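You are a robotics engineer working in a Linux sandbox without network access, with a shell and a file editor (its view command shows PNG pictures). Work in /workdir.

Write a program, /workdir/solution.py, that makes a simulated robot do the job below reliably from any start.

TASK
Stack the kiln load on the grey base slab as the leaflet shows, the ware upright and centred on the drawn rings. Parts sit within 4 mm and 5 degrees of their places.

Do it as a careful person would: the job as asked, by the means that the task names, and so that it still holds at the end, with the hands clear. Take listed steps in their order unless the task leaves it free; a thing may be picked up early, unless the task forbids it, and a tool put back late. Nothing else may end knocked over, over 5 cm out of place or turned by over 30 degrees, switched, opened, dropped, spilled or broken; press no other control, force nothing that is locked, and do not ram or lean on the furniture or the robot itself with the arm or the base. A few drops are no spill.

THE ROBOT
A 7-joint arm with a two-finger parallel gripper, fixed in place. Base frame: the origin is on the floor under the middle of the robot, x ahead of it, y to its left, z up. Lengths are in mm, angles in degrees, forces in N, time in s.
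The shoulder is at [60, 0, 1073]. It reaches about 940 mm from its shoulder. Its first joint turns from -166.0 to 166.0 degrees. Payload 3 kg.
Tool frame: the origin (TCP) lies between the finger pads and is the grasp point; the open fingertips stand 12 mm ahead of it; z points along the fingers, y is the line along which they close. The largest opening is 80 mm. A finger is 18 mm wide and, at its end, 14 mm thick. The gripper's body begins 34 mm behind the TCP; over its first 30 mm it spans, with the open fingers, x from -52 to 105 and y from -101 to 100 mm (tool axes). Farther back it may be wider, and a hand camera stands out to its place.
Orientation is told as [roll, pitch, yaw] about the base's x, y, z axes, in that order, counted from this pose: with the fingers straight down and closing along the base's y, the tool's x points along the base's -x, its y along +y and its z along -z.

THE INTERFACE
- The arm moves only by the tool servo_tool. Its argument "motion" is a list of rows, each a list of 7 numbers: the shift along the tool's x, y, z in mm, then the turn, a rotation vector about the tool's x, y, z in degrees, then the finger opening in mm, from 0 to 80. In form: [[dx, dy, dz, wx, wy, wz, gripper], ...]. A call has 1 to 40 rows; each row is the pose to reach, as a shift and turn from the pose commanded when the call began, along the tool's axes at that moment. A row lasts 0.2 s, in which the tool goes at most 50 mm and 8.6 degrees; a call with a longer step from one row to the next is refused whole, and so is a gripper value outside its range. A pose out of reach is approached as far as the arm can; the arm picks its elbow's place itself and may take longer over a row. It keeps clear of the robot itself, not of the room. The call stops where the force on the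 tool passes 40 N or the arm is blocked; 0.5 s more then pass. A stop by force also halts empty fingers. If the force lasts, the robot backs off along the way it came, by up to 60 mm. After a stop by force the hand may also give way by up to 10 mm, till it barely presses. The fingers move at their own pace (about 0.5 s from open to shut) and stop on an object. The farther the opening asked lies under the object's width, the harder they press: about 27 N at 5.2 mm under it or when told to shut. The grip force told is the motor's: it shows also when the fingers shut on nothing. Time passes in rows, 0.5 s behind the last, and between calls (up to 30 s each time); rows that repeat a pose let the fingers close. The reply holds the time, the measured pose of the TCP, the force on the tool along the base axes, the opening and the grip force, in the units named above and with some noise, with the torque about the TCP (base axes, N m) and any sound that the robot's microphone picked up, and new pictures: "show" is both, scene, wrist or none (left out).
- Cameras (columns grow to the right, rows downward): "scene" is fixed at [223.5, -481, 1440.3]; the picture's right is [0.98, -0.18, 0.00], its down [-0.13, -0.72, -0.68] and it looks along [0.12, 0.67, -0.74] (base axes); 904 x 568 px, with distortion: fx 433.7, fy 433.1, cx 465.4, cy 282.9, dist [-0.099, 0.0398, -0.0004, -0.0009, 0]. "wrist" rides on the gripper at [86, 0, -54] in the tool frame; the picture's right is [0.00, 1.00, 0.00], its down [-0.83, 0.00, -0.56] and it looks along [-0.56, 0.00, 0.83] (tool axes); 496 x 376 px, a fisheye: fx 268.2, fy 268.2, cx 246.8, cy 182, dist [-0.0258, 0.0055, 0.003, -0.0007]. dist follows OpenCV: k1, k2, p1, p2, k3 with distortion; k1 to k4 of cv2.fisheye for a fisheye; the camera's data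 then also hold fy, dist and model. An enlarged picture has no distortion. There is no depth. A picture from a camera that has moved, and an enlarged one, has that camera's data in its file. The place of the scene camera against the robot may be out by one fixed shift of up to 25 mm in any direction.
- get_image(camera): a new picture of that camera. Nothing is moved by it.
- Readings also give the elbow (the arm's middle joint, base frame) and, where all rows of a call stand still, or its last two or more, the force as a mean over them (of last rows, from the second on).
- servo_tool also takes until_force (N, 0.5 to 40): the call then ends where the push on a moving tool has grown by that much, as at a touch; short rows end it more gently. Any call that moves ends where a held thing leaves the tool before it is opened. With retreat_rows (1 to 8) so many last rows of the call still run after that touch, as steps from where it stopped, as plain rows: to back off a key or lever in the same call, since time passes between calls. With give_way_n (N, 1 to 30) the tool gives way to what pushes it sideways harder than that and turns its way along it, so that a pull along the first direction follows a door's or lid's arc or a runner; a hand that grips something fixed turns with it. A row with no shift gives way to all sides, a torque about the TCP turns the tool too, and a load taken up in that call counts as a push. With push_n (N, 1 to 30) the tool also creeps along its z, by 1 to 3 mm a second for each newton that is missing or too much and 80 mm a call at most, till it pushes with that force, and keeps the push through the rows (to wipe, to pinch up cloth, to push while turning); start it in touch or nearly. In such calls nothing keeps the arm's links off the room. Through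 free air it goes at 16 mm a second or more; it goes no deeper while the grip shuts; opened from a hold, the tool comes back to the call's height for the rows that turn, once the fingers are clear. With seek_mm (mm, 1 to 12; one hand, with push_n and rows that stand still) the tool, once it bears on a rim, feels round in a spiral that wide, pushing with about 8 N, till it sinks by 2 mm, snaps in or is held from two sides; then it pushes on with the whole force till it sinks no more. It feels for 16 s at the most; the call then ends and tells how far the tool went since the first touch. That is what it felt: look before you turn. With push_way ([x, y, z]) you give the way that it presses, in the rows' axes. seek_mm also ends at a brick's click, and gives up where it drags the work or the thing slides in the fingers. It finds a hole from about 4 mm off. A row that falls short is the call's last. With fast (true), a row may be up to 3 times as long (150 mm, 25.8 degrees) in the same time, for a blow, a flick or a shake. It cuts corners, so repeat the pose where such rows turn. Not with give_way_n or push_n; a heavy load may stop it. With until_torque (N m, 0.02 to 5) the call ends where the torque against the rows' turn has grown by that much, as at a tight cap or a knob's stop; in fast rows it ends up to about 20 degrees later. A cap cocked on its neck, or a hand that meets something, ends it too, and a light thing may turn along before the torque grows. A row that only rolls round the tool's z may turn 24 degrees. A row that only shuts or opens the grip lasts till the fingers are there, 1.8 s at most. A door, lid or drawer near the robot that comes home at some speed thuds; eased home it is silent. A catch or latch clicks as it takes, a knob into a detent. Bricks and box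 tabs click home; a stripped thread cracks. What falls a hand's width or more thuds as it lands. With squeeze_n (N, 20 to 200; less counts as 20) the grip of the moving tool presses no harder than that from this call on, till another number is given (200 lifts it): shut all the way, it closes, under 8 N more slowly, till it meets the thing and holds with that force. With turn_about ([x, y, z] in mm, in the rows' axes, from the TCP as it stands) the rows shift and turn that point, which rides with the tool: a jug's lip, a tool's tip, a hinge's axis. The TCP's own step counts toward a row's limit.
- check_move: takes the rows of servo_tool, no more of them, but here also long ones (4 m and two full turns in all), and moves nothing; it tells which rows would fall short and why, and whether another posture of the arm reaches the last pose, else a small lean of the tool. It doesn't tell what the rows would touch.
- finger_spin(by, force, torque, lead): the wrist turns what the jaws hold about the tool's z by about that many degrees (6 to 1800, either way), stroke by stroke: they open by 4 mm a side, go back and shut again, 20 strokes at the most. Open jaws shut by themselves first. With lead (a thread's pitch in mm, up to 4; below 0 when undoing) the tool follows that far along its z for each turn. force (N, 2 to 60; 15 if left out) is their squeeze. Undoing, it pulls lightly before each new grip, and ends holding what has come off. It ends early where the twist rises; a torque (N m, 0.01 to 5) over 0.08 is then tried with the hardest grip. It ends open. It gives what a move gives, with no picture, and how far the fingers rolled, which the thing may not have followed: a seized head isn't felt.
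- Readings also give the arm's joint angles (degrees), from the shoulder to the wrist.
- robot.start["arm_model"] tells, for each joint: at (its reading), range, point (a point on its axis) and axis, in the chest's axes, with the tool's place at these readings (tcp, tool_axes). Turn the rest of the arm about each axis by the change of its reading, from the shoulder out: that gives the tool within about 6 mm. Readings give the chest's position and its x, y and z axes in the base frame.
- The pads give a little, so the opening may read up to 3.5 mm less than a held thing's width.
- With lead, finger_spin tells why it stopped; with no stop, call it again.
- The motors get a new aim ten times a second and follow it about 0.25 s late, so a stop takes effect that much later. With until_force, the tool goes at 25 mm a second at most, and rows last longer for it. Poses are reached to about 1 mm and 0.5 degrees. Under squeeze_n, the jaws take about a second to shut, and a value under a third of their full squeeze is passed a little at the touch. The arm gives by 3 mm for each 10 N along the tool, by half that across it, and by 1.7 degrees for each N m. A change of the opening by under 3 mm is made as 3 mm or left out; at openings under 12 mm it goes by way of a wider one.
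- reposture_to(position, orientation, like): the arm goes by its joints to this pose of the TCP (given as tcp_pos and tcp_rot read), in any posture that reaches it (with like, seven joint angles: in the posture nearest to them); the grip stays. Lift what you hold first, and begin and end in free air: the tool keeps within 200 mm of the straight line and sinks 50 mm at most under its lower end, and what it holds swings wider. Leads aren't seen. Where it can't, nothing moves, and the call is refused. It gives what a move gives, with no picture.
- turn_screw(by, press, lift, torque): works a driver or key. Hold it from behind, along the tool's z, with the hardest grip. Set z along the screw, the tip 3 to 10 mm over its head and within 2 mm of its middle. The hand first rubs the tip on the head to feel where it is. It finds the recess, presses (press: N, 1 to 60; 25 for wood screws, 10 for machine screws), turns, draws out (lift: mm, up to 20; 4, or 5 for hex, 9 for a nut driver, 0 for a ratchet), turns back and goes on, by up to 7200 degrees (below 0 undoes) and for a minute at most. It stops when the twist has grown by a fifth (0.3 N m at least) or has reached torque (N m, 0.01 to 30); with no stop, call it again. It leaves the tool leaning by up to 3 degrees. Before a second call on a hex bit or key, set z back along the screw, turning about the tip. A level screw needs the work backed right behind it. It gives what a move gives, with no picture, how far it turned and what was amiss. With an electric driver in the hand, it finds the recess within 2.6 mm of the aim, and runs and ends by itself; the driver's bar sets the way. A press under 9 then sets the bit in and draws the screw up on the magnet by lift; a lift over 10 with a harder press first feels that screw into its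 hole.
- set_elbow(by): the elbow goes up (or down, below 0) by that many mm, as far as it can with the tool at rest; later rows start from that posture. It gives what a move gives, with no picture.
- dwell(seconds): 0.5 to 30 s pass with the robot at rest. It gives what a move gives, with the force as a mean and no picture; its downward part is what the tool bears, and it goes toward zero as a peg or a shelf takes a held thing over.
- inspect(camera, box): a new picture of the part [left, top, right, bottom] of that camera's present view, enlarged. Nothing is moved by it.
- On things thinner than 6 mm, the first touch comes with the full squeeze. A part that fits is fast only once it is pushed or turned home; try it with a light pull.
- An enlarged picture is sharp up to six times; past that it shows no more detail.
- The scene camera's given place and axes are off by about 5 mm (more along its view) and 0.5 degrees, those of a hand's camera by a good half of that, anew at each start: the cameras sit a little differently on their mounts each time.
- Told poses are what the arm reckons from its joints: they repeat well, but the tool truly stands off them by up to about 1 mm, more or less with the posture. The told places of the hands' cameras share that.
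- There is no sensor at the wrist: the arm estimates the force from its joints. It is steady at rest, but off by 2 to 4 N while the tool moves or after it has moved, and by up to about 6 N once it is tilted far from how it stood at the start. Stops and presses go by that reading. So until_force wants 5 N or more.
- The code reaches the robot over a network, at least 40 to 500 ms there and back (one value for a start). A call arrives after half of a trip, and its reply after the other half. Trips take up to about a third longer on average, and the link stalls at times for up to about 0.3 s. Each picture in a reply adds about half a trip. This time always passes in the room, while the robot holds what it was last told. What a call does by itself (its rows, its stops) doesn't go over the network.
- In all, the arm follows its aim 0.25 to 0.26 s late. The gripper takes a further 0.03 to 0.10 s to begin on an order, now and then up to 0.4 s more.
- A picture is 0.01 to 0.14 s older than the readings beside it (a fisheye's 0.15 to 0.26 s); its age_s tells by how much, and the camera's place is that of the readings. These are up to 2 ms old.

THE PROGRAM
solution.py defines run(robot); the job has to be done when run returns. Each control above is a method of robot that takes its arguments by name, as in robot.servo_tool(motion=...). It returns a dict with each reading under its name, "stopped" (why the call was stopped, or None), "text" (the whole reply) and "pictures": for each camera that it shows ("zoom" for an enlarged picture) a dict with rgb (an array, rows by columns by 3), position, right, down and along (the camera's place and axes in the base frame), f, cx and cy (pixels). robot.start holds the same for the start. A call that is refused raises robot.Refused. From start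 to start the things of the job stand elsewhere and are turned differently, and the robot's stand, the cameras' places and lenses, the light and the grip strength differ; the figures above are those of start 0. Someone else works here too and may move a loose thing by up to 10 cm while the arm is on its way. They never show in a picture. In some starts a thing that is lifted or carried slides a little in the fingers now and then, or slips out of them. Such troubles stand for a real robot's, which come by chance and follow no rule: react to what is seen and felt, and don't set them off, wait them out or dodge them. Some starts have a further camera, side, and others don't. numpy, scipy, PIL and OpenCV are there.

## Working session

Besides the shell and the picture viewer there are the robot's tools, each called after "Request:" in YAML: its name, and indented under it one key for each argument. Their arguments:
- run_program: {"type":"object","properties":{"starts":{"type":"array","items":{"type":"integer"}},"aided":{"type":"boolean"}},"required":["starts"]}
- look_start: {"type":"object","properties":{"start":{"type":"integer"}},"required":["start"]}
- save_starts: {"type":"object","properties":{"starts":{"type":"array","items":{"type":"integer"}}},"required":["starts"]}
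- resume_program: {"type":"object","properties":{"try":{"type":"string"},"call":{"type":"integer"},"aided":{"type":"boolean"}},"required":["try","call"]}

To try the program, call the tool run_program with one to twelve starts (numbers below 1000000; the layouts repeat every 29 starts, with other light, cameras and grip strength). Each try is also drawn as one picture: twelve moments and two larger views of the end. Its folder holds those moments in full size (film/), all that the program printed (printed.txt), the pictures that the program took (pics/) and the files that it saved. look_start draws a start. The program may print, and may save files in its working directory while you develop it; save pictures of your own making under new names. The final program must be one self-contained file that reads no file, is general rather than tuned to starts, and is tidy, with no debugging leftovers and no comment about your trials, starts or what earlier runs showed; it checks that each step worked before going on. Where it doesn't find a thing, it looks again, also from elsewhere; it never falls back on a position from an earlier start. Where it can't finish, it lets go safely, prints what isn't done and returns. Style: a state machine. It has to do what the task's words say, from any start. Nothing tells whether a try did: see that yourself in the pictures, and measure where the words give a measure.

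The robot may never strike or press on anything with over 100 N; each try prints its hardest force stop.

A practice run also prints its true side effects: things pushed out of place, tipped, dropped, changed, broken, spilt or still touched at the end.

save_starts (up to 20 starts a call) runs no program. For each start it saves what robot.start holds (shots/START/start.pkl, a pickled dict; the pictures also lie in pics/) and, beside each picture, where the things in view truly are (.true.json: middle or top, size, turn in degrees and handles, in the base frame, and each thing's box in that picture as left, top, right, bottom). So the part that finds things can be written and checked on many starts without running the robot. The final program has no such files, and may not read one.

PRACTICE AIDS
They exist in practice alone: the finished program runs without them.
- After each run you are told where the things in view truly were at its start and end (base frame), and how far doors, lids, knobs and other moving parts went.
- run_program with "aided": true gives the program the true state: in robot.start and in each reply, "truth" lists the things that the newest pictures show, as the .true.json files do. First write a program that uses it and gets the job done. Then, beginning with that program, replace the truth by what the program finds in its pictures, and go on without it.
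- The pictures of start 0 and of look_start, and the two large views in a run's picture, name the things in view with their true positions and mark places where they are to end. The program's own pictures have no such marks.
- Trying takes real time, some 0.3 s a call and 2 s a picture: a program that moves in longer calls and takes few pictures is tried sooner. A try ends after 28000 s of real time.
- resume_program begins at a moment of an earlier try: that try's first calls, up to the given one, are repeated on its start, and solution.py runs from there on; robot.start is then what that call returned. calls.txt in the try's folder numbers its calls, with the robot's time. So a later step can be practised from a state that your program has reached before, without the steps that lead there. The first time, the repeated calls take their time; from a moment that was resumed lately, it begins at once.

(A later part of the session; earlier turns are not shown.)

```bash
cd /workdir; cat src/a_geometry.py src/b_parts.py src/b_steps.py
```

```text
import contextlib
import functools
import heapq
import itertools
from collections import Counter
from dataclasses import dataclass

import cv2
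import numpy as np
from scipy import ndimage
from scipy.optimize import least_squares
from scipy.spatial import ConvexHull
from scipy.spatial.transform import Rotation

# ---------------------------------------------------------------- geometry
# Poses are 4x4 matrices, lengths are mm, angles are degrees.

UP = np.array([0.0, 0.0, 1.0])
inv = np.linalg.inv
norm = np.linalg.norm


def shift(x=0.0, y=0.0, z=0.0):
    pose = np.eye(4)
    pose[:3, 3] = x, y, z
    return pose


def turn(x=0.0, y=0.0, z=0.0):
    """The pose of a rotation vector."""
    pose = np.eye(4)
    pose[:3, :3] = Rotation.from_rotvec([x, y, z], degrees=True).as_matrix()
    return pose


def turn_vector(pose):
    return Rotation.from_matrix(pose[..., :3, :3]).as_rotvec(degrees=True)


def apply(pose, points):
    return np.asarray(points) @ np.swapaxes(pose[..., :3, :3], -1, -2) + pose[..., None, :3, 3]


def spot(pose, point):
    return pose[..., :3, :3] @ np.asarray(point, float) + pose[..., :3, 3]


def unit(vectors):
    return vectors / np.maximum(norm(vectors, axis=-1, keepdims=True), 1e-9)


def angle(a, b):
    return np.degrees(np.arccos(np.clip(np.sum(unit(a) * unit(b), -1), -1, 1)))


def wrap(degrees):
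    return (degrees + 180) % 360 - 180


def heading(pose):
    return np.degrees(np.arctan2(pose[1, 0], pose[0, 0]))


def tilt(pose):
    return angle(pose[..., :3, 2], UP)


def swing(a, b):
    """The shortest rotation vector that takes direction a to direction b."""
    return unit(np.cross(a, b)) * angle(a, b)


def nudged(pose, step, about):
    """The pose, turned by step[3:] about a point and shifted by step[:3]."""
    return shift(*(about + step[:3])) @ turn(*step[3:]) @ shift(*-about) @ pose


def difference(a, b, shape=None):
    """The distance and the angle between two poses; a round part's spin about its axis does not count."""
    if shape and not shape.has_front:
        return norm(a[:3, 3] - b[:3, 3]), angle(a[:3, 2], b[:3, 2])
    return norm(a[:3, 3] - b[:3, 3]), norm(turn_vector(inv(a) @ b))


def grid(*axes):
    return np.stack(np.meshgrid(*axes, indexing="ij"), -1).reshape(-1, len(axes)).astype(float)


def circle(x, y, z, radius, count):
    """Points of a level circle and their tangents."""
    a = np.arange(count) * 2 * np.pi / count
    radial = np.stack([np.cos(a), np.sin(a), 0 * a], 1)
    return radial * radius + [x, y, z], np.cross(UP, radial)


def line(start, end, spacing):
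    """Points along a line, short of its ends, and their tangents."""
    start, end = np.array(start, float), np.array(end, float)
    count = max(1, int(round(norm(end - start) / spacing)))
    share = (np.arange(count)[:, None] + 0.5) / count
    return start + share * (end - start), np.tile(unit(end - start), (count, 1))


def joined(curves):
    return tuple(np.concatenate(part) for part in zip(*curves))


# ---------------------------------------------------------------- solids


class Block:
    """A box between two corners, or the upright cylinder within that box."""

    def __init__(self, low, high, frame=np.eye(4), cylinder=False):
        low, high = np.minimum(low, high), np.maximum(low, high)
        self.pose = frame @ shift(*(low + high) / 2)
        self.half = (high - low) / 2
        self.radius = norm(self.half)
        self.cylinder = cylinder

    def at(self, pose):
        return Block(-self.half, self.half, pose @ self.pose, self.cylinder)

    def distance(self, points):
        """Signed distance of points from the surface."""
        local = (points - self.pose[:3, 3]) @ self.pose[:3, :3]
        x, y, z = (np.abs(local[..., k]) for k in range(3))
        if self.cylinder:
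            x = np.hypot(x, y)
            y = np.full_like(x, -1e3)
        x, y, z = x - self.half[0], y - self.half[1], z - self.half[2]
        outside = np.sqrt(np.maximum(x, 0) ** 2 + np.maximum(y, 0) ** 2 + np.maximum(z, 0) ** 2)
        return outside + np.minimum(np.maximum(np.maximum(x, y), z), 0)

    def hides(self, eye, points):
        """Which of the points lie behind the block, seen from the eye."""
        start = spot(inv(self.pose), eye)
        ray = (points - eye) @ self.pose[:3, :3] + 1e-9
        a, b = (-self.half - start) / ray, (self.half - start) / ray
        enter, leave = np.minimum(a, b).max(1), np.maximum(a, b).min(1)
        if self.cylinder:
            speed = (ray[:, :2] ** 2).sum(1)
            nearest = -(ray[:, :2] @ start[:2]) / speed
            inside = nearest ** 2 - (start[:2] @ start[:2] - self.half[0] ** 2) / speed
            span = np.sqrt(np.maximum(inside, 0))
            enter, leave = np.maximum(enter, nearest - span), np.minimum(leave, nearest + span)
        return (enter < leave) & (enter < 0.995) & (leave > 0)

    def edges(self, spacing):
        steps = [np.linspace(-h, h, int(np.ceil(2 * h / spacing)) + 1) for h in self.half]
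        points = grid(*steps)
        return apply(self.pose, points[np.isclose(np.abs(points), self.half).sum(1) >= 2])


def cylinder(radius, low, high, x=0.0, y=0.0):
    return Block([x - radius, y - radius, low], [x + radius, y + radius, high], cylinder=True)


# ---------------------------------------------------------------- the parts


class Turned:
    """A round part. Its origin is the middle of its foot.

    profile: (radius, height) from the middle of the foot round the outside and back to the axis
    creases: the corners of the profile that show as lines
    holds:   (height of the pads' touch, how far that lies ahead of the TCP, width), the best first
    bulk:    (radius, from, to) of the cylinders that enclose it
    lying:   the tilt at which it rests on its side, where that is well defined
    """

    has_front = False
    azimuths = np.arange(0, 360, 10)
    finger_room = 13
    lead_in = 13  # from this height above its seat on, it meets a peg or a rim

    def __init__(self, name, profile, creases, holds, bulk, lying=None, fragile=True):
        self.name, self.creases, self.fragile = name, creases, fragile
        self.resting_tilts = (0, lying, 180) if lying else (0, 180)
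        self.holds = [(UP * height, depth, width) for height, depth, width in holds]
        self.profile = np.array(profile, float)
        self.along = unit(np.diff(self.profile, axis=0))
        self.outward = self.along[:, ::-1] * [1, -1]
        self.blocks = [cylinder(*each) for each in bulk]
        self.radius, self.height = self.profile[:, 0].max(), max(each[2] for each in bulk)
        self.middle = UP * self.height / 2
        self.section = np.zeros((1000, 320), np.uint8)
        cv2.fillPoly(self.section, [np.int32(self.profile * 10)], 1)
        self.section = cv2.erode(self.section, np.ones((7, 7)))
        outside = self.profile[1:self.profile[:, 1].argmax() + 1]
        rows = np.vstack([line(a, b, 6)[0] for a, b in zip(outside, outside[1:])] + [outside[[0, -1]]])
        self.skin = np.vstack([circle(0, 0, z, r, int(r * 0.7) + 4)[0] for r, z in rows])
        self.core = ((self.skin - self.middle) * 0.75 + self.middle)[::3]
        self.plain = self

    def lines(self, eye):
        """Points and tangents of the outline and of the creases that face the eye."""
        radial, tangents = circle(0, 0, 0, 1, 48)
        facing = (self.outward[:, :1] * (radial @ eye - self.profile[:-1, :1])
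                  + self.outward[:, 1:] * (eye[2] - self.profile[:-1, 1:])) > 0
        curves = []
        for k, (r, z) in enumerate(self.profile[1:-1], 1):
            shown = facing[k - 1] | facing[k] if k in self.creases else facing[k - 1] ^ facing[k]
            shown[1::2] &= r > 9
            curves.append((radial[shown] * r + UP * z, tangents[shown]))
        for (out, up), low, high in zip(self.outward, self.profile, self.profile[1:]):
            grazing = (out * low[0] + up * (low[1] - eye[2])) / max(out * norm(eye[:2]), 1e-9)
            if out > 0 and abs(grazing) < 1:
                for side in np.arctan2(eye[1], eye[0]) + np.arccos(grazing) * np.array([-1, 1]):
                    ray = np.array([np.cos(side), np.sin(side), 0])
                    curves.append(line(ray * low[0] + UP * low[1], ray * high[0] + UP * high[1], 2.5))
        return joined(curves)

    def contour(self, eye):
        """The lines that the part itself does not hide: points, tangents, and which are drawn."""
        points, tangents = self.lines(eye)
        rays = points[:, None] + unit(eye - points)[:, None] * np.arange(1.0, 60, 1.5)[:, None]
        r = np.clip(np.hypot(rays[..., 0], rays[..., 1]) * 10, 0, 319).astype(int)
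        z = np.clip(rays[..., 2] * 10, 0, 999).astype(int)
        free = ~self.section[z, r].any(1)
        return points[free], tangents[free], np.zeros(free.sum(), bool)


class ConePack(Turned):
    """A round pad with a pink, a white and a blue cone in a row along its x."""

    has_front = True
    FOOT = np.array([[-4.4, 2.6, 15], [0.5, -5.0, 15], [5.6, 2.6, 15]])
    TIP = np.array([[3.6, 0.3, 50], [4.7, -1.5, 50], [5.8, 0.3, 50]])
    ROW = np.array([[-11.0, 0, 0], [0, 0, 0], [11, 0, 0]])

    def __init__(self):
        profile = [(0, 0), (20.8, 0), (20.6, 12.4), (19, 15), (0, 15)]
        super().__init__("cone pack", profile, [], [(10.5, 8.5, 41.5), (11.5, 9, 41.5)], [(21, 0, 15), (14, 15, 50)])
        self.plain = Turned(self.name, profile, [], [], [(21, 0, 50)])
        self.ribs = joined([line(a + step, b + step, 5) for step in self.ROW for a, b in zip(self.FOOT, self.TIP)])
        self.cones = line(self.FOOT.mean(0), self.TIP.mean(0), 3)[0][1:-2] + self.ROW[:, None]
        self.faces = np.array([ConvexHull(np.vstack([self.FOOT, self.TIP]) + step).equations for step in self.ROW])
        self.core = np.vstack([circle(0, 0, z, 16, 14)[0] for z in (4, 11)])
        self.skin = np.vstack([self.skin, self.ribs[0], self.TIP.mean(0) + self.ROW])

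    def lines(self, eye):
        points, tangents = joined([super().lines(eye), self.ribs])
        heights = self.faces[..., :3] @ points.T + self.faces[..., 3:] + 0.2
        slopes = self.faces[..., :3] @ (eye - points).T + 1e-9
        enter = np.where(slopes < 0, -heights / slopes, 0).max(1)
        leave = np.where(slopes > 0, -heights / slopes, 1).min(1)
        free = (enter > leave).all(0)
        return points[free], tangents[free]


RINGS = {"left": (-63.0, 42.0), "right": (63.0, 42.0), "front": (0.0, -47.0)}
PEGS = {"back": (0.0, 56.0), "left": (-75.0, -56.0), "right": (75.0, -56.0)}
RING_RADIUS = 23.55
PEG_HEIGHT = 10.0
SLOT_MIDDLES = np.array([[-29.0, 0, 0], [29.0, 0, 0]])


class Plate:
    """The slab or a shelf. Its origin is the middle of its top, x to the right, y to the back."""

    has_front = True
    fragile = False
    resting_tilts = (0,)
    middle = np.zeros(3)
    # By the bridge between the slots, or between a slot and the end of the shelf.
    holds = [(np.array([x, 0, -5.5]), depth, width)
             for x, width in ((0, 34), (-68, 54), (68, 54)) for depth in (6, 8.5)]
    azimuths = np.array([90, 270])
    finger_room = 9
    lead_in = 24

    def __init__(self, name, length, depth, thickness, slotted):
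        self.name, self.thickness = name, thickness
        self.radius = np.hypot(length, depth) / 2
        self.blocks = [Block([-length / 2, -depth / 2, -thickness], [length / 2, depth / 2, 0])]
        self.skin = self.blocks[0].edges(12)
        self.core = grid([-60, -50, 0, 50, 60], [-12, -6, 6], [0])
        rings = [circle(x, y, 0, RING_RADIUS, 48) for x, y in RINGS.values()]
        cuts = [circle(x, y, 0, 7.3, 16) for x, y in PEGS.values()]
        cuts += [side for x in SLOT_MIDDLES[:, 0] for side in self.rectangle(x, 24, 40, 4)]
        self.marks = joined(rings + cuts if slotted else rings)
        self.sides = self.rectangle(0, length, depth, 2) if slotted else []

    @staticmethod
    def rectangle(x, length, depth, corner):
        a, b = length / 2, depth / 2
        return ([line([x - a + corner, y, 0], [x + a - corner, y, 0], 5) for y in (-b, b)]
                + [line([x + side, corner - b, 0], [x + side, b - corner, 0], 5) for side in (-a, a)])

    def contour(self, eye):
        """The marks on the top unless it is seen too flatly, and the edges: points, tangents, which are drawn."""
        points, tangents = self.marks
        steep = unit(eye - points)[:, 2] > 0.2
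        curves = [(points[steep], tangents[steep])]
        for top, along in self.sides:
            if (eye - top.mean(0)) @ unit(top.mean(0)) > 20:
                curves += [(top, along), (top - UP * self.thickness, along)]
            elif eye[2] > 10:
                curves.append((top, along))
        points, tangents = joined(curves)
        return points, tangents, np.arange(len(points)) < steep[:48 * len(RINGS)].sum()


def prop(name, body):
    return Turned(name, [(0, 0), (12.5, 0), (12.5, body - 1), (11.7, body - 0.2), (6, body - 0.2),
                         (6, body + 17.2), (4.1, body + 19.8), (0, body + 19.8)], [2, 6],
                  [(body - 10, 3, 25), (body - 20, 7, 25), (12, 7, 25), (body + 10, 6, 12)],
                  [(12.5, 0, body), (6, body, body + 20)], lying=90, fragile=False)


SLAB = Plate("base slab", 200, 160, 22, slotted=False)
SHELF = Plate("shelf", 190, 150, 11, slotted=True)
SHORT_PROP = prop("short prop", 50)
TALL_PROP = prop("tall prop", 75)
POT = Turned("pot", [(0, 0), (13.5, 0), (18.4, 4), (22, 9), (23.7, 14), (24, 19), (23.3, 24), (21.5, 29),
                     (18.8, 33.3), (17.5, 34.2), (16.1, 33.5), (20, 20), (12, 5), (0, 5)], [10],
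             [(18, 3, 48), (18, 7, 48)], [(23, 0, 34)])
SAUCER = Turned("saucer", [(0, 0), (22.6, 0), (24, 2), (24, 11.8), (22, 12.6), (19.5, 11.8), (19.5, 4),
                           (0, 4)], [3, 5, 6], [(7, 7.5, 48), (8, 8.5, 48), (9.5, 9.5, 48)], [(24, 0, 13)])
BEAKER = Turned("beaker", [(0, 0), (16.8, 0), (17.3, 4), (18.9, 18), (21.2, 32), (22.1, 46), (22.6, 57.5),
                           (19.6, 57.5), (14, 4), (0, 4)], [6, 7], [(46, 3, 45), (48, 7, 45), (34, 7, 43)],
                [(19.5, 0, 25), (22.5, 25, 58)], lying=84)
BOWL = Turned("bowl", [(0, 0), (17.4, 0), (21.8, 5), (25.3, 10), (26.8, 16), (27.7, 23.6), (25, 23.6),
                       (23, 13), (16, 4), (0, 4)], [5, 6], [(18, 3, 55), (19, 7, 55)], [(27.5, 0, 24)])
CONE_PACK = ConePack()


class Thing:
    """A part in the room."""

    def __init__(self, shape, colour, pose):
        self.shape, self.colour, self.pose = shape, colour, pose
        self.kind = shape, colour
        self.detours = 0

    @property
    def middle(self):
        return spot(self.pose, self.shape.middle)

    @property
    def blocks(self):
        return [block.at(self.pose) for block in self.shape.blocks]


# ---------------------------------------------------------------- the hand

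FINGERTIP = 12
CAMERA_MOUNT = shift(86, 0, -53.5) @ turn(y=-34.2) @ turn(z=90)
HAND_BODY = [Block(low, high) for low, high in (
    ([-21, -102, -50], [21, 102, -34]), ([-26, -103, -70], [26, 103, -50]),
    ([-32, -104, -125], [32, 104, -70]), ([-53, -17, -86], [-20, 17, -44]))]
HAND_REST = [Block(low, high) for low, high in (
    ([72, -16, -90], [110, 16, -48]), ([25, -9, -105], [80, 9, -70]), ([-60, -60, -290], [60, 60, -125]))]


def fingers(opening):
    """The two pads first, then the shanks behind them."""
    steps = ((9, 0, 14, -6, 12), (10, 3, 21, -20, -6), (10.5, 6, 27, -34, -20))
    return [Block([-x, side * (opening / 2 + inner), back], [x, side * (opening / 2 + outer), front])
            for x, inner, outer, back, front in steps for side in (-1, 1)]


@functools.cache
def hand(opening):
    """The blocks of the whole hand, and points on them."""
    blocks = fingers(opening) + HAND_BODY + HAND_REST
    return blocks, np.vstack([block.edges(6 if k < 2 else 25) for k, block in enumerate(blocks)])


# ---------------------------------------------------------------- the leaflet


@dataclass(eq=False)
class Step:
    """One part of the load: its place in the slab's frame, and the steps whose parts carry it."""
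    name: str
    shape: object
    colour: str
    place: np.ndarray
    rests_on: tuple = ()
    tries: int = 0

    @property
    def kind(self):
        return self.shape, self.colour


def leaflet():
    """The steps in the leaflet's order. Within one picture, the low cone pack goes in before the beakers."""
    def step(where, shape, colour, xy, height, rests_on=()):
        return Step(f"{where} {shape.name}", shape, colour, shift(*xy, height), tuple(rests_on))

    short = [step(where, SHORT_PROP, "buff", xy, 0) for where, xy in PEGS.items()]
    pots = [step(colour, POT, colour, RINGS[where], 0)
            for where, colour in (("left", "blue"), ("right", "green"), ("front", "yellow"))]
    lower = step("lower", SHELF, "grey", (0, 0), 61, short)
    tall = [step(where, TALL_PROP, "buff", xy, 61, [under]) for (where, xy), under in zip(PEGS.items(), short)]
    saucers = [step(where, SAUCER, "terracotta", RINGS[where], 61, [lower]) for where in ("left", "right")]
    beakers = [step(colour, BEAKER, colour, under.place[:2, 3], 65, [under])
               for colour, under in zip(("green", "blue"), saucers)]
    cones = step("front", CONE_PACK, "clay", RINGS["front"], 61, [lower])
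    upper = step("upper", SHELF, "grey", (0, 0), 147, tall)
    bowl = step("yellow", BOWL, "yellow", RINGS["front"], 147, [upper])
    return [*short, *pots, lower, *tall, *saucers, cones, *beakers, upper, bowl]
```

```bash
cd /workdir; cat src/c_vision.py src/d_finding.py
```

```text
# ---------------------------------------------------------------- pictures

# From log colours to lightness, redness and yellowness.
OPPONENT = np.array([[1 / 3, 1 / 3, 1 / 3], [1, -1, 0], [0.5, 0.5, -1]], np.float32)
EDGE_WEIGHTS = np.array([1, 2.2, 1.6], np.float32)
FAINT_EDGE = 0.022
# Redness and yellowness of each surface against the grey of the slab, in light and in shade.
PAINTS = {"blue": ((-0.04, -0.22), (-0.12, -0.6)), "green": ((-0.07, 0.2), (-0.18, 0.75)),
          "yellow": ((0.05, 0.38), (0.2, 0.9)), "terracotta": ((0.3, 0.4), (0.52, 0.65)),
          "buff": ((0.02, 0.11), (0.16, 0.42)), "clay": ((0.09, 0.11), (0.14, 0.2)),
          "wood": ((0.16, 0.24), (0.28, 0.52)), "grey": ((-0.1, -0.14), (0.03, 0.03))}


def sample(image, pixels):
    flat = np.float32(pixels.reshape(-1, 2))
    padded = np.zeros((len(flat) // 1024 + 1, 1024, 2), np.float32)
    padded.reshape(-1, 2)[:len(flat)] = flat
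    values = cv2.remap(image, padded, None, cv2.INTER_LINEAR, borderMode=cv2.BORDER_REPLICATE)
    return values.reshape(-1, *image.shape[2:])[:len(flat)].reshape(pixels.shape[:-1] + image.shape[2:])


def project(lens, camera, points):
    """Pixels of points for a plain or a fisheye lens."""
    local = (points - camera[:3, 3]) @ camera[:3, :3]
    if lens.get("model") == "fisheye":
        off_axis = np.hypot(local[..., 0], local[..., 1]) + 1e-9
        theta = np.minimum(np.arctan2(off_axis, local[..., 2]), 1.6)
        scale = theta * np.polyval([*lens["dist"][::-1], 1], theta ** 2) / off_axis
    else:
        scale = 1 / np.maximum(local[..., 2], 1e-3)
    return local[..., :2] * scale[..., None] * [lens["f"], lens.get("fy", lens["f"])] + [lens["cx"], lens["cy"]]


class View:
    """A picture of the hand camera, with the pose and the opening of the hand that took it."""

    def __init__(self, picture, tool, opening, mount, grey):
        self.lens = {key: value for key, value in picture.items() if key != "rgb"}
        self.tool, self.grey = tool, grey
        self.camera = tool @ mount
        self.eye = self.camera[:3, 3]
        self.size = np.array(picture["rgb"].shape[1::-1])
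        self.hand = [block.at(tool) for block in fingers(opening) + HAND_BODY[:1]]
        self.colours = cv2.GaussianBlur(np.log(picture["rgb"].astype(np.float32) + 10) @ OPPONENT.T, (0, 0), 0.8)
        dy, dx = np.gradient(self.colours * EDGE_WEIGHTS, axis=(0, 1))
        xx, yy, xy = (dx * dx).sum(2), (dy * dy).sum(2), (dx * dy).sum(2)
        self.grain = np.dstack([xx - yy, 2 * xy]) / (xx + yy + FAINT_EDGE ** 2)[..., None]

    def paints(self):
        """For each paint, a picture of how likely it is that a pixel shows it."""
        tint, likeness = self.colours[..., 1:] - self.grey, {}
        for paint, ends in PAINTS.items():
            lit, shaded = np.float32(ends)
            share = np.clip((tint - lit) @ (shaded - lit) / np.square(shaded - lit).sum(), 0, 1)
            likeness[paint] = 1 / (np.square(tint - lit - share[..., None] * (shaded - lit)).sum(2) + 0.03 ** 2)
        best = np.max(list(likeness.values()), 0)
        return {paint: like / best for paint, like in likeness.items()}

    def project(self, points):
        return project(self.lens, self.camera, points)

    def pixels_per_mm(self, point):
        return self.lens["f"] / norm(point - self.eye)

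    def sees(self, points, screens=()):
        pixels = self.project(points)
        seen = ((pixels > 3) & (pixels < self.size - 4)).all(1)
        if self.lens.get("model") == "fisheye":
            seen &= norm(pixels - self.size / 2, axis=1) < 0.55 * self.size[0]
        if seen.any():
            blocks, middle = (*self.hand, *screens), points.mean(0)
            ray, places = middle - self.eye, np.array([block.pose[:3, 3] for block in blocks]) - self.eye
            aside = norm(places - np.clip(places @ ray / (ray @ ray), 0, 1)[:, None] * ray, axis=1)
            for block, gap in zip(blocks, aside - norm(points - middle, axis=1).max()):
                if gap < block.radius:
                    seen &= ~block.hides(self.eye, points)
        return seen

    def shows_well(self, points, screens):
        return self.pixels_per_mm(points.mean(0)) > 0.75 and self.sees(points, screens).mean() > 0.9

    def trace(self, shape, pose, screens=()):
        """The visible contour of a part: points, their pixels, normals in the picture, which are drawn."""
        points, tangents, drawn = shape.contour(spot(inv(pose), self.eye))
        points, tangents = apply(pose, points), tangents @ pose[:3, :3].T
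        seen = self.sees(points, screens)
        points, tangents = points[seen], tangents[seen]
        pixels = self.project(points)
        along = unit(self.project(points + 0.1 * tangents) - pixels)
        return points, pixels, along[:, ::-1] * [1, -1], drawn[seen]

    def nearest_edges(self, pixels, normals, drawn, reach, line_width=0):
        """How far along each normal an edge or a drawn line lies, and how clear it is (0 to 1).

        Dark red lines up to line_width pixels wide do not count as edges."""
        steps = np.arange(-np.ceil(reach) - 4.5, np.ceil(reach) + 4.6, 0.5)
        cut = sample(self.colours, pixels[:, None] + steps[:, None] * normals[:, None]) * EDGE_WEIGHTS
        blank = ndimage.grey_closing(cut * [1, -1, 1], size=(1, int(2 * line_width) | 1, 1))[:, 4:-4]
        cut, steps = cut[:, 4:-4], steps[4:-4]
        edge = norm(blank[:, 6:-2] - blank[:, 2:-6], axis=2) / 2
        ridge = (cut[:, :-8] + cut[:, 8:] - 2 * cut[:, 4:-4]) @ [0.25, -0.15, 0]
        strength = np.where(drawn[:, None], np.maximum(ridge, 0), edge)
        steps = steps[4:-4]
        before, here, after = strength[:, :-2], strength[:, 1:-1], strength[:, 2:]
        merit = np.sqrt(here) * (here >= before) * (here > after) * np.exp(-0.5 * (steps[1:-1] / reach) ** 2)
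        best = np.arange(len(pixels)), merit.argmax(1)
        before, here, after = before[best], here[best], after[best]
        fine = 0.25 * (before - after) / np.minimum(before - 2 * here + after, -1e-6)
        clear = (merit[best] > 0) * here ** 2 / (here ** 2 + FAINT_EDGE ** 2)
        return steps[1:-1][best[1]] + np.clip(fine, -0.25, 0.25), clear


# ---------------------------------------------------------------- fitting models to pictures

# How far a fit may stray from its first guess: shifts, then turns.
FREE = (20, 20, 20, 20, 20, 20)
LEVEL = (20, 20, 0.5, 0.1, 0.1, 20)
SHAKY = (4, 4, 4, 8, 8, 8)
IN_FINGERS = (0.3, 0.1, 3, 0.2, 3, 0.2)
NO_OFFSET = np.zeros((1, 3))


def edge_match(shape, pose, views, screens=(), offsets=NO_OFFSET):
    """How well the contour lies on edges (1 at best), for each offset of the pose."""
    total, count = np.zeros(len(offsets)), 0
    for view in views:
        points, _, normals, _ = view.trace(shape, pose, screens)
        doubled = np.stack([normals[:, 0] ** 2 - normals[:, 1] ** 2, 2 * normals.prod(1)], 1)
        total += (sample(view.grain, view.project(points + offsets[:, None])) * doubled).sum((1, 2))
        count += len(points)
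    return total / max(count, 30)


def paint_match(shape, paint, pose, views, screens=(), offsets=NO_OFFSET):
    """How much of the part shows its paint (1 at best), for each offset of the pose."""
    total, count, core = np.zeros(len(offsets)), 0, apply(pose, shape.core)
    for view in views:
        points = core[view.sees(core, screens)]
        total += sample(view.paints[paint], view.project(points + offsets[:, None])).sum(1)
        count += len(points)
    return total / max(count, len(core) / 4)


def refine(shape, pose, views, reaches=(3, 2, 1.2, 0.8), spread=FREE, frame=None, screens=()):
    """Pull the contour onto the edges that lie within each reach in turn.

    The spread holds along and about the axes of the frame, or of the base's axes through the part's middle."""
    axes = np.eye(6) if frame is None else np.kron(np.eye(2), frame[:3, :3])
    stiffness = axes @ np.diag(1 / np.square(spread)) @ axes.T
    strayed = np.zeros(6)
    for reach in reaches:
        middle = spot(pose, shape.middle) if frame is None else frame[:3, 3]
        rows, gaps, weights = [], [], []
        for view in views:
            points, pixels, normals, drawn = view.trace(shape, pose, screens)
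            scale = view.pixels_per_mm(middle)
            line_width = min(2.4 * scale, 5.5) if shape is CONE_PACK else 0
            gap, clear = view.nearest_edges(pixels, normals, drawn, max(reach * scale, 1.5), line_width)
            slope = ((view.project(points[:, None] + 0.1 * np.eye(3)) - pixels[:, None])
                     * normals[:, None]).sum(2) * 10
            rows.append(np.hstack([slope, np.radians(np.cross(points - middle, slope))]) / scale)
            gaps.append(gap / scale)
            weights.append(clear * min(1.0, scale / 2) ** 2)
        rows, gaps, weights = np.vstack(rows), np.concatenate(gaps), np.concatenate(weights)
        step = np.zeros(6)
        for _ in range(4):
            trust = weights / (1 + ((gaps - rows @ step) / (0.45 * reach)) ** 2)
            step = np.linalg.solve(rows.T * trust @ rows + stiffness,
                                   rows.T * trust @ gaps - stiffness @ strayed)
        pose, strayed = nudged(pose, step, middle), strayed + step
    return pose


def ring_votes(view, height):
    """A plan of the level plane at this height that is bright at the middles of drawn rings."""
    ray = view.camera[:3, :3] @ [*(view.size / 2 - [view.lens["cx"], view.lens["cy"]]) / view.lens["f"], 1]
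    corner = view.eye + ray * (height - view.eye[2]) / ray[2] - [340, 340, 0]
    cells = corner + grid(np.arange(0, 680, 1.5), np.arange(0, 680, 1.5), [0])
    side = int(np.sqrt(len(cells)))
    pixels = view.project(cells)
    plan = sample(view.colours, pixels).reshape(side, side, 3) @ np.float32([-1, 1.5, 0])
    ridges = np.clip(plan - cv2.medianBlur(plan, 5), -0.03, 0.06)
    ridges *= ((pixels > 0) & (pixels < view.size - 1)).all(1).reshape(side, side)
    radius = norm(grid(np.arange(-19, 20), np.arange(-19, 20)), axis=1).reshape(39, 39) * 1.5 - RING_RADIUS
    band, surround = np.exp(-0.5 * radius ** 2), np.exp(-0.5 * (radius / 2.5) ** 2)
    return cv2.filter2D(ridges, -1, np.float32(band / band.sum() - surround / surround.sum())), corner


def find_plates(view, heights):
    """The slab and the shelves in a view, by their three rings, as (shape, pose)."""
    pattern = np.array(list(RINGS.values()))
    guesses = []
    for height in heights:
        votes, corner = ring_votes(view, height)
        peaks = np.argwhere((votes == ndimage.maximum_filter(votes, 13)) & (votes > 0.002))
        peaks = peaks[np.argsort(-votes[tuple(peaks.T)])[:14]]
        for picks in itertools.permutations(peaks, 3):
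            rings = corner[:2] + 1.5 * np.array(picks)
            if abs(norm(rings[1] - rings[0]) - norm(pattern[1] - pattern[0])) < 4:
                pose = turn(z=np.degrees(np.arctan2(*(rings[1] - rings[0])[::-1])))
                pose[:3, 3] = *(rings - pattern @ pose[:2, :2].T).mean(0), height
                if np.abs(pattern @ pose[:2, :2].T + pose[:2, 3] - rings).max() < 3:
                    guesses.append((min(votes[tuple(pick)] for pick in picks), pose))
    plates = []
    for _, pose in sorted(guesses, key=lambda guess: -guess[0]):
        if all(norm(pose[:2, 3] - other[:2, 3]) > 100 for _, other in plates):
            pose = refine(SLAB, pose, [view], (3, 2, 1.5), (20, 20, 20, 0.1, 0.1, 20))
            if rings_seen(pose, [view]) > 0.4:
                slots, bridge = (sample(view.colours, view.project(apply(pose, points)))[:, 0]
                                 for points in (SLOT_MIDDLES, SLAB.core))
                plates.append((SHELF if slots.max() < np.median(bridge) - 0.3 else SLAB, pose))
    return plates


def rings_seen(pose, views, screens=()):
    """The share of a plate's rings that shows where the pose puts it."""
    found = []
    for view in views:
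        _, pixels, normals, drawn = view.trace(SLAB, pose, screens)
        near = max(0.8, 0.7 * view.pixels_per_mm(pose[:3, 3]))
        gap, clear = view.nearest_edges(pixels, normals, drawn, 3 * near)
        found += list((np.abs(gap) < near) & (clear > 0.15))
    return np.sum(found) / max(len(found), 40)


def calibrate(views, slab):
    """The slab's pose and the camera's mount that agree best with views from several sides."""
    slabs = [slab] * len(views)
    for reaches in ((5, 3, 2), (1.5, 0.8)):
        slabs = [refine(SLAB, pose, [view], reaches, (20, 20, 20, 0.3, 0.3, 20)) for pose, view in zip(slabs, views)]
    sights = []
    for pose, view in zip(slabs, views):
        if rings_seen(pose, [view]) > 0.4:
            points, pixels, normals, drawn = view.trace(SLAB, pose)
            gap, clear = view.nearest_edges(pixels, normals, drawn, 2)
            sights.append((view, apply(inv(pose), points), pixels + gap[:, None] * normals, normals * clear[:, None]))
    if len(sights) < 3:
        return None

    def unpack(x):
        return shift(*x[:3]) @ slab @ turn(z=x[3]), CAMERA_MOUNT @ shift(*x[4:7]) @ turn(*x[7:])

    def misfit(x):
        pose, mount = unpack(x)
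        gaps = [((project(view.lens, view.tool @ mount, apply(pose, points)) - pixels) * normals).sum(1)
                for view, points, pixels, normals in sights]
        return np.concatenate(gaps + [np.tile(x[4:] / [3, 3, 3, 0.5, 0.5, 0.5], 30)])

    return unpack(least_squares(misfit, np.zeros(10), loss="soft_l1").x)


# ---------------------------------------------------------------- finding loose parts

UPRIGHT = [np.eye(4)]
LEANING = [turn(z=toward) @ turn(y=lean) for lean in (22, 42) for toward in range(0, 360, 45)]
FALLEN = [turn(z=toward) @ turn(y=90) for toward in range(0, 360, 15)] + [turn(y=180)]
TILE = 24
CERTAIN, CONFIRMED, LIKELY, FAINT = 1.62, 1.45, 1.28, 0.9


def floor_height(floors, points):
    """The height of the highest floor under each point."""
    heights = np.full(points.shape[:-1], min(floor.pose[2, 3] + floor.half[2] for floor in floors))
    for floor in floors:
        local = np.abs((points[..., :2] - floor.pose[:2, 3]) @ floor.pose[:2, :2])
        over = (local[..., 0] < floor.half[0]) & (local[..., 1] < floor.half[1])
        heights = np.where(over, np.maximum(heights, floor.pose[2, 3] + floor.half[2]), heights)
    return heights


def cone_contrast(poses, views, screens):
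    """For poses of the cone pack, how clearly the pink cone is redder than the blue one; 1 at best."""
    contrasts = [np.zeros(len(poses))]
    for view in views:
        if view.sees(apply(poses[0], CONE_PACK.cones[1]), screens).all():
            pink, blue = (sample(view.colours, view.project(apply(poses, cone))).mean(1) for cone in CONE_PACK.cones[::2])
            contrasts.append(np.clip((pink - blue) @ [0, 2.5, 1.5], -1, 1))
    return np.sum(contrasts, 0) / max(len(contrasts) - 1, 1)


def match(shape, paint, pose, views, screens=()):
    """How well contour and paint agree with the pictures; 2 at best."""
    painted = paint_match(shape, paint, pose, views, screens)[0]
    if shape is CONE_PACK:
        painted = 0.5 * painted + 0.6 * cone_contrast(pose[None], views, screens)[0]
    return edge_match(shape, pose, views, screens)[0] + painted


def face_front(pose, views, screens=()):
    """The cone pack's pose, turned about its axis so that the cones stand as pictured."""
    poses = pose @ np.array([turn(z=a) for a in range(0, 360, 6)])
    contrast = cone_contrast(poses, views, screens)
    likeliest = np.argsort(-contrast)[:12]
    return poses[max(likeliest, key=lambda k: contrast[k] / 3 + edge_match(CONE_PACK, poses[k], views, screens)[0])]


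def painted_tiles(views, paints, cells, screens):
    """For each paint, the middles of the tiles in which the views agree that it shows."""
    seen = np.array([view.sees(cells, screens) for view in views])
    pixels = [view.project(cells) for view in views]
    for paint in paints:
        shown = np.array([sample(cv2.blur(view.paints[paint], (7, 7)), each) for view, each in zip(views, pixels)])
        hits = cells[(shown * seen).sum(0) > 0.65 * np.maximum(seen.sum(0), 1)]
        yield paint, np.unique(np.round(hits[:, :2] / TILE), axis=0) * TILE


def best_in_tile(shape, paint, tile, attitude, views, floors):
    """The score and the pose of the part's likeliest resting place within a tile."""
    pose = shift(*tile) @ attitude @ shift(*-(shape.middle if tilt(attitude) > 60 else UP * 8))
    hull = apply(pose, shape.skin[::2])
    for step in (8, 2):
        offsets = grid(*[np.arange(-TILE / 2, TILE / 2 + 1, step)] * 2, [0])
        offsets[:, 2] = (floor_height(floors, hull + offsets[:, None]) - hull[:, 2]).max(1)
        base, offsets = shift(*offsets.mean(0)) @ pose, offsets - offsets.mean(0)
        scores = paint_match(shape, paint, base, views, (), offsets)
        if scores.max() < 0.6:
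            return 0, pose
    scores += edge_match(shape.plain, base, views, (), offsets)
    return scores.max(), shift(*offsets[scores.argmax()]) @ base


def floor_gap(shape, pose, floors):
    hull = apply(pose, shape.skin)
    return (hull[:, 2] - floor_height(floors, hull)).min()


def doubt(shape, pose, floors):
    """How unlikely a pose is: parts mostly stand upright, and they neither float nor sink in."""
    return tilt(pose) / 900 + max(abs(floor_gap(shape, pose, floors)) - 3, 0) / 30


def has_room(shape, pose, blocks):
    core = apply(pose, shape.core)
    return all((block.distance(core) < -1).mean() < 0.15 for block in blocks)


def resting_tilt(shape, pose):
    return min(shape.resting_tilts, key=lambda rest: abs(rest - tilt(pose)))


def settled(shape, pose, floors, within=9):
    """A pose close to one of rest, made just that, and set on the floor if it is just at it."""
    rest, axis = np.radians(resting_tilt(shape, pose)), pose[:3, 2]
    way = swing(axis, UP * np.cos(rest) + unit(axis * [1, 1, 0]) * np.sin(rest))
    if norm(way) > within:
        return pose
    pose = nudged(pose, np.r_[0, 0, 0, way], spot(pose, shape.middle))
    gap = floor_gap(shape, pose, floors)
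    return shift(z=-gap) @ pose if abs(gap) < 2.5 else pose


def measure(thing, views, earlier_views, screens, floors):
    """A known thing's pose by new views, and how well they show it there."""
    shape, fits = thing.shape, []
    at_rest = abs(tilt(thing.pose) - resting_tilt(shape, thing.pose)) < 0.1
    for reaches, spread, handicap in (((3, 2, 1.2, 0.8), LEVEL if at_rest else SHAKY, 0),
                                      ((6, 4, 2.5, 1.2, 0.8), SHAKY, 0.12)):
        pose = refine(shape, thing.pose, [*views, *earlier_views], reaches, spread, screens=screens)
        fits.append((match(shape, thing.colour, pose, views, screens) - handicap, settled(shape, pose, floors, 3.5)))
    return max(fits, key=lambda fit: fit[0])


def measure_held(thing, grip, view, screens):
    """A held thing's pose in the frame of the tool, and how well the view shows it there.

    Between the pads it can sink, and swivel about the line along which they close."""
    closing = view.tool[:3, 1]
    down = unit(closing * closing[2] - UP)
    frame = shift(*spot(view.tool, UP * 5))
    frame[:3, :3] = np.c_[np.cross(closing, down), closing, down]
    fits = []
    for sunk, swivel in ((0, 0), (4, 0), (9, 0), (15, 0), *itertools.product((3,), (-42, -26, -14, -6, 6, 14, 26, 42))):
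        guess = nudged(view.tool @ grip, np.r_[down * sunk, closing * swivel], frame[:3, 3])
        for reaches in ((1.2, 0.8), (4, 2.5, 1.5, 0.8)):
            pose = refine(thing.shape, guess, [view], reaches, IN_FINGERS, frame, screens)
            distance, degrees = difference(view.tool @ grip, pose, thing.shape)
            score = match(thing.shape, thing.colour, pose, [view], screens) - min((distance + degrees) / 100, 0.2)
            fits.append((score, inv(view.tool) @ pose))
    return max(fits, key=lambda fit: fit[0])


def find_loose(views, wanted, cells, floors, screens, thorough):
    """Things of the wanted (shape, paint) kinds near the cells, as (score, thing), the likeliest first.

    Only a thorough search takes in fallen things."""
    guesses = []
    cells = cells * [1, 1, 0] + UP * (floor_height(floors, cells) + 9)[:, None]
    for paint, tiles in painted_tiles(views, {paint for _, paint in wanted}, cells, screens):
        for tile in tiles:
            ground = np.array([*tile, floor_height(floors, tile)])
            watching = [view for view in views if view.sees(ground + UP * [[0], [30]]).any()]
            at_edge = np.ptp(floor_height(floors, circle(*ground, TILE, 8)[0])) > 0
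            attitudes = UPRIGHT + LEANING * bool(thorough or at_edge) + FALLEN * thorough
            for shape, attitude in itertools.product({kind for kind, colour in wanted if colour == paint}, attitudes):
                score, pose = best_in_tile(shape, paint, tile, attitude, watching, floors)
                if score > 1 and has_room(shape, pose, screens):
                    guesses.append((score - tilt(pose) / 900, shape, paint, pose))
    tried, fits = [], []
    for _, shape, paint, pose in sorted(guesses, key=lambda guess: -guess[0]):
        middle = spot(pose, shape.middle)
        if sum(kind is shape and norm(other - middle) < 30 for kind, other in tried) < 5:
            tried.append((shape, middle))
            pose = refine(shape.plain, pose, views, (5, 3, 2, 1.2), screens=screens)
            if shape is CONE_PACK:
                pose = face_front(pose, views, screens)
            pose = refine(shape, pose, views, (2, 1.2, 0.8), screens=screens)
            fits.append((match(shape, paint, pose, views, screens) - doubt(shape, pose, floors),
                         Thing(shape, paint, pose)))
    wanted, taken = list(wanted), list(screens)
    for score, thing in sorted(fits, key=lambda fit: -fit[0]):
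        if score > LIKELY and thing.kind in wanted and has_room(thing.shape, thing.pose, taken):
            wanted.remove(thing.kind)
            taken += thing.blocks
            yield score, thing
```

```bash
cd /workdir; cat src/e_arm.py src/f_room.py
```

```text
# ---------------------------------------------------------------- the arm

SHOULDER = np.array([60.0, 0.0, 1073.0])
UPPER_ARM, FOREARM, WRIST_OFFSET, HAND_LENGTH = 326.6, 392.8, 88.0, 207.0
LONGEST_STRETCH = 716.0
FINGERS_DOWN = turn(y=180)
SOFT_GRIP, FULL_GRIP, TOUCH = 20, 200, 7
SLOW = 10


class Trouble(Exception):
    """A step did not go as planned."""


def posture(tools):
    """For tool poses, with the arm in one plane: the wrist's distance from the shoulder,
    the plane's roll from the vertical, the bend of the wrist and the twist of the last joint."""
    x, y, z = (tools[..., :3, k] for k in range(3))
    hub = tools[..., :3, 3] - HAND_LENGTH * z - SHOULDER
    offset = unit(hub - (hub * z).sum(-1, keepdims=True) * z)
    wrist = hub - WRIST_OFFSET * offset
    stretch = norm(wrist, axis=-1)
    droop = np.arccos(np.clip((stretch ** 2 + FOREARM ** 2 - UPPER_ARM ** 2) / (2 * stretch * FOREARM), -1, 1))
    bend = np.degrees(np.arctan2((wrist * offset).sum(-1), (wrist * z).sum(-1)) - droop) - 12.1
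    twist = np.degrees(np.arctan2((offset * y).sum(-1), -(offset * x).sum(-1)))
    return stretch, angle(np.cross(hub, z), np.cross(UP, hub)), bend, wrap(twist + 45) - 45


def strain(tools):
    """A cost of awkward postures, infinite for poses out of reach."""
    stretch, roll, bend, twist = posture(tools)
    cost = (np.maximum(stretch - 690, 0) / 8 + np.maximum(-bend, 0) / 12 + np.maximum(roll - 20, 0) / 15
            + np.maximum(np.abs(twist + 45) - 125, 0) / 15)
    possible = (stretch < LONGEST_STRETCH) & (stretch > 215) & (np.abs(twist + 45) < 155) & (roll < 100) & (bend > -27)
    return np.where(possible, cost, np.inf)


def bearing(point):
    return np.degrees(np.arctan2(point[1] - SHOULDER[1], point[0] - SHOULDER[0]))


def straight(start, end, step=45.0, turn_step=8.0):
    """Poses along a straight line after its start; the hand turns the way that its last joint allows."""
    leans, twists = [], []
    for pose in (start, end):
        leans.append(swing(-UP, pose[:3, 2]))
        neutral = bearing(pose[:3, 3]) - posture(pose)[3]
        twists.append(neutral + wrap(heading(turn(*-leans[-1]) @ pose @ FINGERS_DOWN) - neutral))
    way, lean, twist = end[:3, 3] - start[:3, 3], leans[1] - leans[0], twists[1] - twists[0]
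    count = int(max(norm(way) / step, (np.hypot(norm(lean), twist) * 1.05) / turn_step)) + 1
    return [shift(*(start[:3, 3] + share * way)) @ turn(*(leans[0] + share * lean))
            @ turn(z=twists[0] + share * twist) @ FINGERS_DOWN for share in np.arange(1, count + 1) / count]


def within_reach(pose):
    """The pose, drawn toward the shoulder as far as the arm needs."""
    for _ in range(3):
        excess = posture(pose)[0] - LONGEST_STRETCH
        if excess > 0:
            pose = shift(*unit((SHOULDER - pose[:3, 3]) * [1, 1, 0]) * (excess + 0.2)) @ pose
    return pose


def backed_off(tools, distance):
    """The tools, raised as steeply as an open hand can leave what stands between its fingers."""
    closing = tools[..., :3, 1]
    moved = tools.copy()
    moved[..., :3, 3] += distance * unit(UP - closing * closing[..., 2:])
    return moved


class Arm:
    """The robot's controls in terms of poses in the base frame."""

    def __init__(self, robot):
        self.robot = robot
        self.lens = robot.start["pictures"]["wrist"]
        self.mount, self.grey = CAMERA_MOUNT, np.zeros(2)
        self.opening = 80.0
        self.heard_fall = False
        self.note(robot.start)

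    def note(self, reply):
        self.reply = reply
        self.gap = reply["finger_gap"]
        self.heard_fall |= "thud" in reply["text"]
        self.pose = shift(*reply["tcp_pos"])
        self.pose[:3, :3] = Rotation.from_euler("xyz", reply["tcp_rot"], degrees=True).as_matrix()
        self.pose = self.pose @ FINGERS_DOWN

    def path(self, poses, step, turn_step=8.4):
        return [pose for a, b in zip([self.pose] + poses, poses) for pose in straight(a, b, step, turn_step)]

    def rows(self, poses):
        steps = inv(self.pose) @ np.array(poses)
        return np.c_[steps[:, :3, 3], turn_vector(steps), np.full(len(steps), self.opening)].tolist()

    def follow(self, poses, step=49, **options):
        """Go through the poses. Tells why the arm stopped short, or None."""
        while poses:
            poses = self.path(poses, step)
            turned = np.maximum.accumulate(norm(turn_vector(inv(self.pose) @ np.array(poses[:40])), axis=1))
            count = int((turned < 170).sum())
            self.note(self.robot.servo_tool(motion=self.rows(poses[:count]), **options))
            if self.reply["stopped"] or difference(self.pose, poses[count - 1])[0] > 12:
                return self.reply["stopped"] or "out of reach"
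            poses = poses[count:]
        return None

    def go(self, poses, step=49, **options):
        """Go through the poses and come to rest at the last."""
        why = self.follow(poses + poses[-1:], step, **options)
        if why:
            raise Trouble(f"the arm stopped short ({why})")

    def settle(self, pose):
        """Go to a pose close by, and take out most of the error that is left."""
        for _ in range(3):
            error, size = inv(self.pose) @ pose, max(difference(self.pose, pose))
            if size > 0.7:
                share = 1 if size > 2 else 0.65
                self.go([self.pose @ shift(*share * error[:3, 3]) @ turn(*share * turn_vector(error))], SLOW)

    def back_off(self, distance):
        self.go([within_reach(backed_off(self.pose, distance))], SLOW)

    def ease_to(self, pose):
        """Go to the pose, ever more slowly, but stop at a touch. Tells whether there was one."""
        left = [difference(self.pose, pose)[0]]
        while left[-1] > 0:
            left.append(left[-1] - np.clip(left[-1] / 4, 1, 4))
        way = unit(self.pose[:3, 3] - pose[:3, 3])
        return bool(self.follow([shift(*way * max(each, 0)) @ pose for each in left[1:]] + [pose], until_force=TOUCH))

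    def set_fingers(self, opening, **options):
        self.opening = float(np.clip(opening, 0, 80))
        self.follow([self.pose] * 2, **options)

    def can_reach(self, poses):
        return "every row is in reach" in self.robot.check_move(motion=self.rows(self.path(poses, 200, 40)))["text"]

    def raise_elbow(self):
        """Undo the sideways drift of the elbow; the tool stays where it is."""
        if 35 < abs(self.reply["joint angles"][2]) < 90:
            self.note(self.robot.set_elbow(by=200))

    def reposture(self, like):
        self.note(self.robot.reposture_to(position=self.reply["tcp_pos"], orientation=self.reply["tcp_rot"],
                                          like=[float(joint) for joint in like]))

    def view(self, picture):
        return View(picture, self.pose, self.gap, self.mount, self.grey)

    def wide_view(self):
        return self.view(self.robot.get_image(camera="wrist")["pictures"]["wrist"])

    def close_view(self, points, margin):
        """An enlarged picture round the points."""
        camera = self.pose @ self.mount
        size = np.array(self.lens["rgb"].shape[1::-1])
        pixels = project(self.lens, camera, np.atleast_2d(points))
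        low, high = pixels.min(0), pixels.max(0)
        half = (high - low).max() / 2 + margin * self.lens["f"] / norm(np.atleast_2d(points).mean(0) - camera[:3, 3])
        half = np.clip(half, 42, size[1] / 2 - 1)
        middle = np.clip((low + high) / 2, half, size - half)
        box = [round(value) for value in (*(middle - half), *(middle + half))]
        return self.view(self.robot.inspect(camera="wrist", box=box)["pictures"]["zoom"])


# ---------------------------------------------------------------- clearance

# All in the frame of the slab, which is fixed to the board.
BOARD_TOP, BENCH_TOP = -22.0, -34.0
BOARD = Block([-420, -210, BENCH_TOP], [420, 120, BOARD_TOP])
BENCH = Block([-1000, -260, BENCH_TOP - 40], [420, 500, BENCH_TOP])
LEAFLET_ZONE = Block([-340, 0, 0], [300, 200, 350], shift(0, 125, BENCH_TOP) @ turn(x=-19))
AISLE_ZONE = Block([-900, -800, -300], [-150, -380, 220])
UNSEEN_ZONE = Block([-560, -270, BENCH_TOP], [450, 130, BOARD_TOP + 100])
AMPLE = 22
RAMP = 2  # rise over run


class Room:
    """The bench and the things on it."""

    def __init__(self, slab, things=(), all_seen=False):
        self.slab, self.things, self.all_seen = slab, list(things), all_seen

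    def floors(self, without=()):
        """The surfaces that things can stand on."""
        return ([block.at(self.slab) for block in (BOARD, BENCH, *SLAB.blocks)]
                + [thing.blocks[0] for thing in self.things if thing.shape is SHELF and thing not in without])

    def ware(self, without=()):
        return [thing for thing in self.things if thing.shape is not SHELF and thing not in without]

    def screens(self, without=()):
        """The blocks that can hide something from the camera."""
        return ([block for thing in self.ware(without) for block in thing.blocks]
                + [Block(1 - floor.half, floor.half - 1, floor.pose) for floor in self.floors(without)])

    def clearance(self, tools, blocks, skin, without, floor_factor):
        """For each tool pose, how near a body that rides on the tool comes to an obstacle.

        A gap to a floor counts floor_factor times."""
        zones = (LEAFLET_ZONE, AISLE_ZONE) if self.all_seen else (LEAFLET_ZONE, AISLE_ZONE, UNSEEN_ZONE)
        walls = [(floor, floor_factor) for floor in self.floors(without)] + [(zone.at(self.slab), 1) for zone in zones]
        points = np.vstack([apply(self.slab, circle(x, y, PEG_HEIGHT, 6, 6)[0]) for x, y in PEGS.values()]
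                           + [apply(thing.pose, thing.shape.skin) for thing in self.ware(without)])
        gaps = np.full(len(tools), 40.0)
        for first in range(0, len(tools), 40):
            batch, gap = tools[first:first + 40], gaps[first:first + 40]
            moved = apply(batch, skin)
            low, high = moved.min((0, 1)) - 40, moved.max((0, 1)) + 40
            for wall, factor in walls:
                if wall.distance((low + high) / 2) < norm(high - low) / 2:
                    np.minimum(gap, wall.distance(moved).min(1) * factor, out=gap)
            near = apply(inv(batch), points[((points > low) & (points < high)).all(1)])
            for block in blocks:
                np.minimum(gap, block.distance(near).min(1, initial=40), out=gap)
        return gaps

    def hand_clearance(self, tools, opening, without=(), floor_factor=1):
        return self.clearance(tools, *hand(round(opening)), without, floor_factor)

    def load_clearance(self, tools, thing, grip):
        blocks = [block.at(grip) for block in thing.shape.blocks]
        return self.clearance(tools, blocks, apply(grip, thing.shape.skin), (thing,), 1)

    def route(self, start, end, opening, thing=None, grip=None):
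        """A way between two tool poses that keeps well clear. A held thing is carried no higher than need be."""
        def gaps(tools):
            gap = self.hand_clearance(tools, opening, (thing,))
            return np.minimum(gap, self.load_clearance(tools, thing, grip)) if thing else gap

        ends = np.array([start, end])
        needed = gaps(ends) - 2
        tools = np.array([start, *straight(start, end, 16, 4.2)])
        blocked = np.arange(1, len(tools) - 1)
        while len(blocked):
            if tools[:, 2, 3].max() > ends[:, 2, 3].max() + 400:
                raise Trouble("there is no clear way")
            tools[blocked] = [within_reach(tool) for tool in tools[blocked]]
            travel = norm(tools[blocked, None, :3, 3] - ends[:, :3, 3], axis=2)
            blocked = blocked[gaps(tools[blocked]) < np.minimum((needed + 0.5 * travel).min(1), AMPLE)]
            tools[blocked, 2, 3] += 10
        heights = np.minimum(np.maximum.accumulate(tools[:, 2, 3]), np.maximum.accumulate(tools[::-1, 2, 3])[::-1])
        apart = norm(tools[:, None, :2, 3] - tools[:, :2, 3], axis=2)
        tools[:, 2, 3] = (heights - (RAMP if thing else 0) * np.maximum(apart - 20, 0)).max(1)
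        poses = [within_reach(tool) for tool in (*tools[:-1:2], tools[-1])]
        return [pose for pose in poses if min(max(difference(pose, each)) for each in ends) > 1] + [end]

    def viewpoint(self, target, distance, opening, yaw=0.0, lean=10.0):
        """The free tool pose nearest to the wish that has the target in the middle of the picture."""
        options = grid(np.arange(-180, 180, 15), np.arange(-10, 41, 10), distance + np.array([0, 40, 80, 160]))
        tools = np.array([shift(*target) @ turn(z=heading(self.slab) + 90 + a) @ turn(y=b) @ FINGERS_DOWN
                          @ shift(*-spot(CAMERA_MOUNT, UP * far)) for a, b, far in options])
        cost = (strain(tools) + np.abs(wrap(options[:, 0] - yaw)) / 20 + np.abs(options[:, 1] - lean) / 12
                + (options[:, 2] - distance) / 40)
        for tool in tools[np.argsort(cost)[:np.isfinite(cost).sum()]]:
            if self.hand_clearance(tool[None], opening)[0] > AMPLE:
                return tool
        raise Trouble("there is no place to look from")
```

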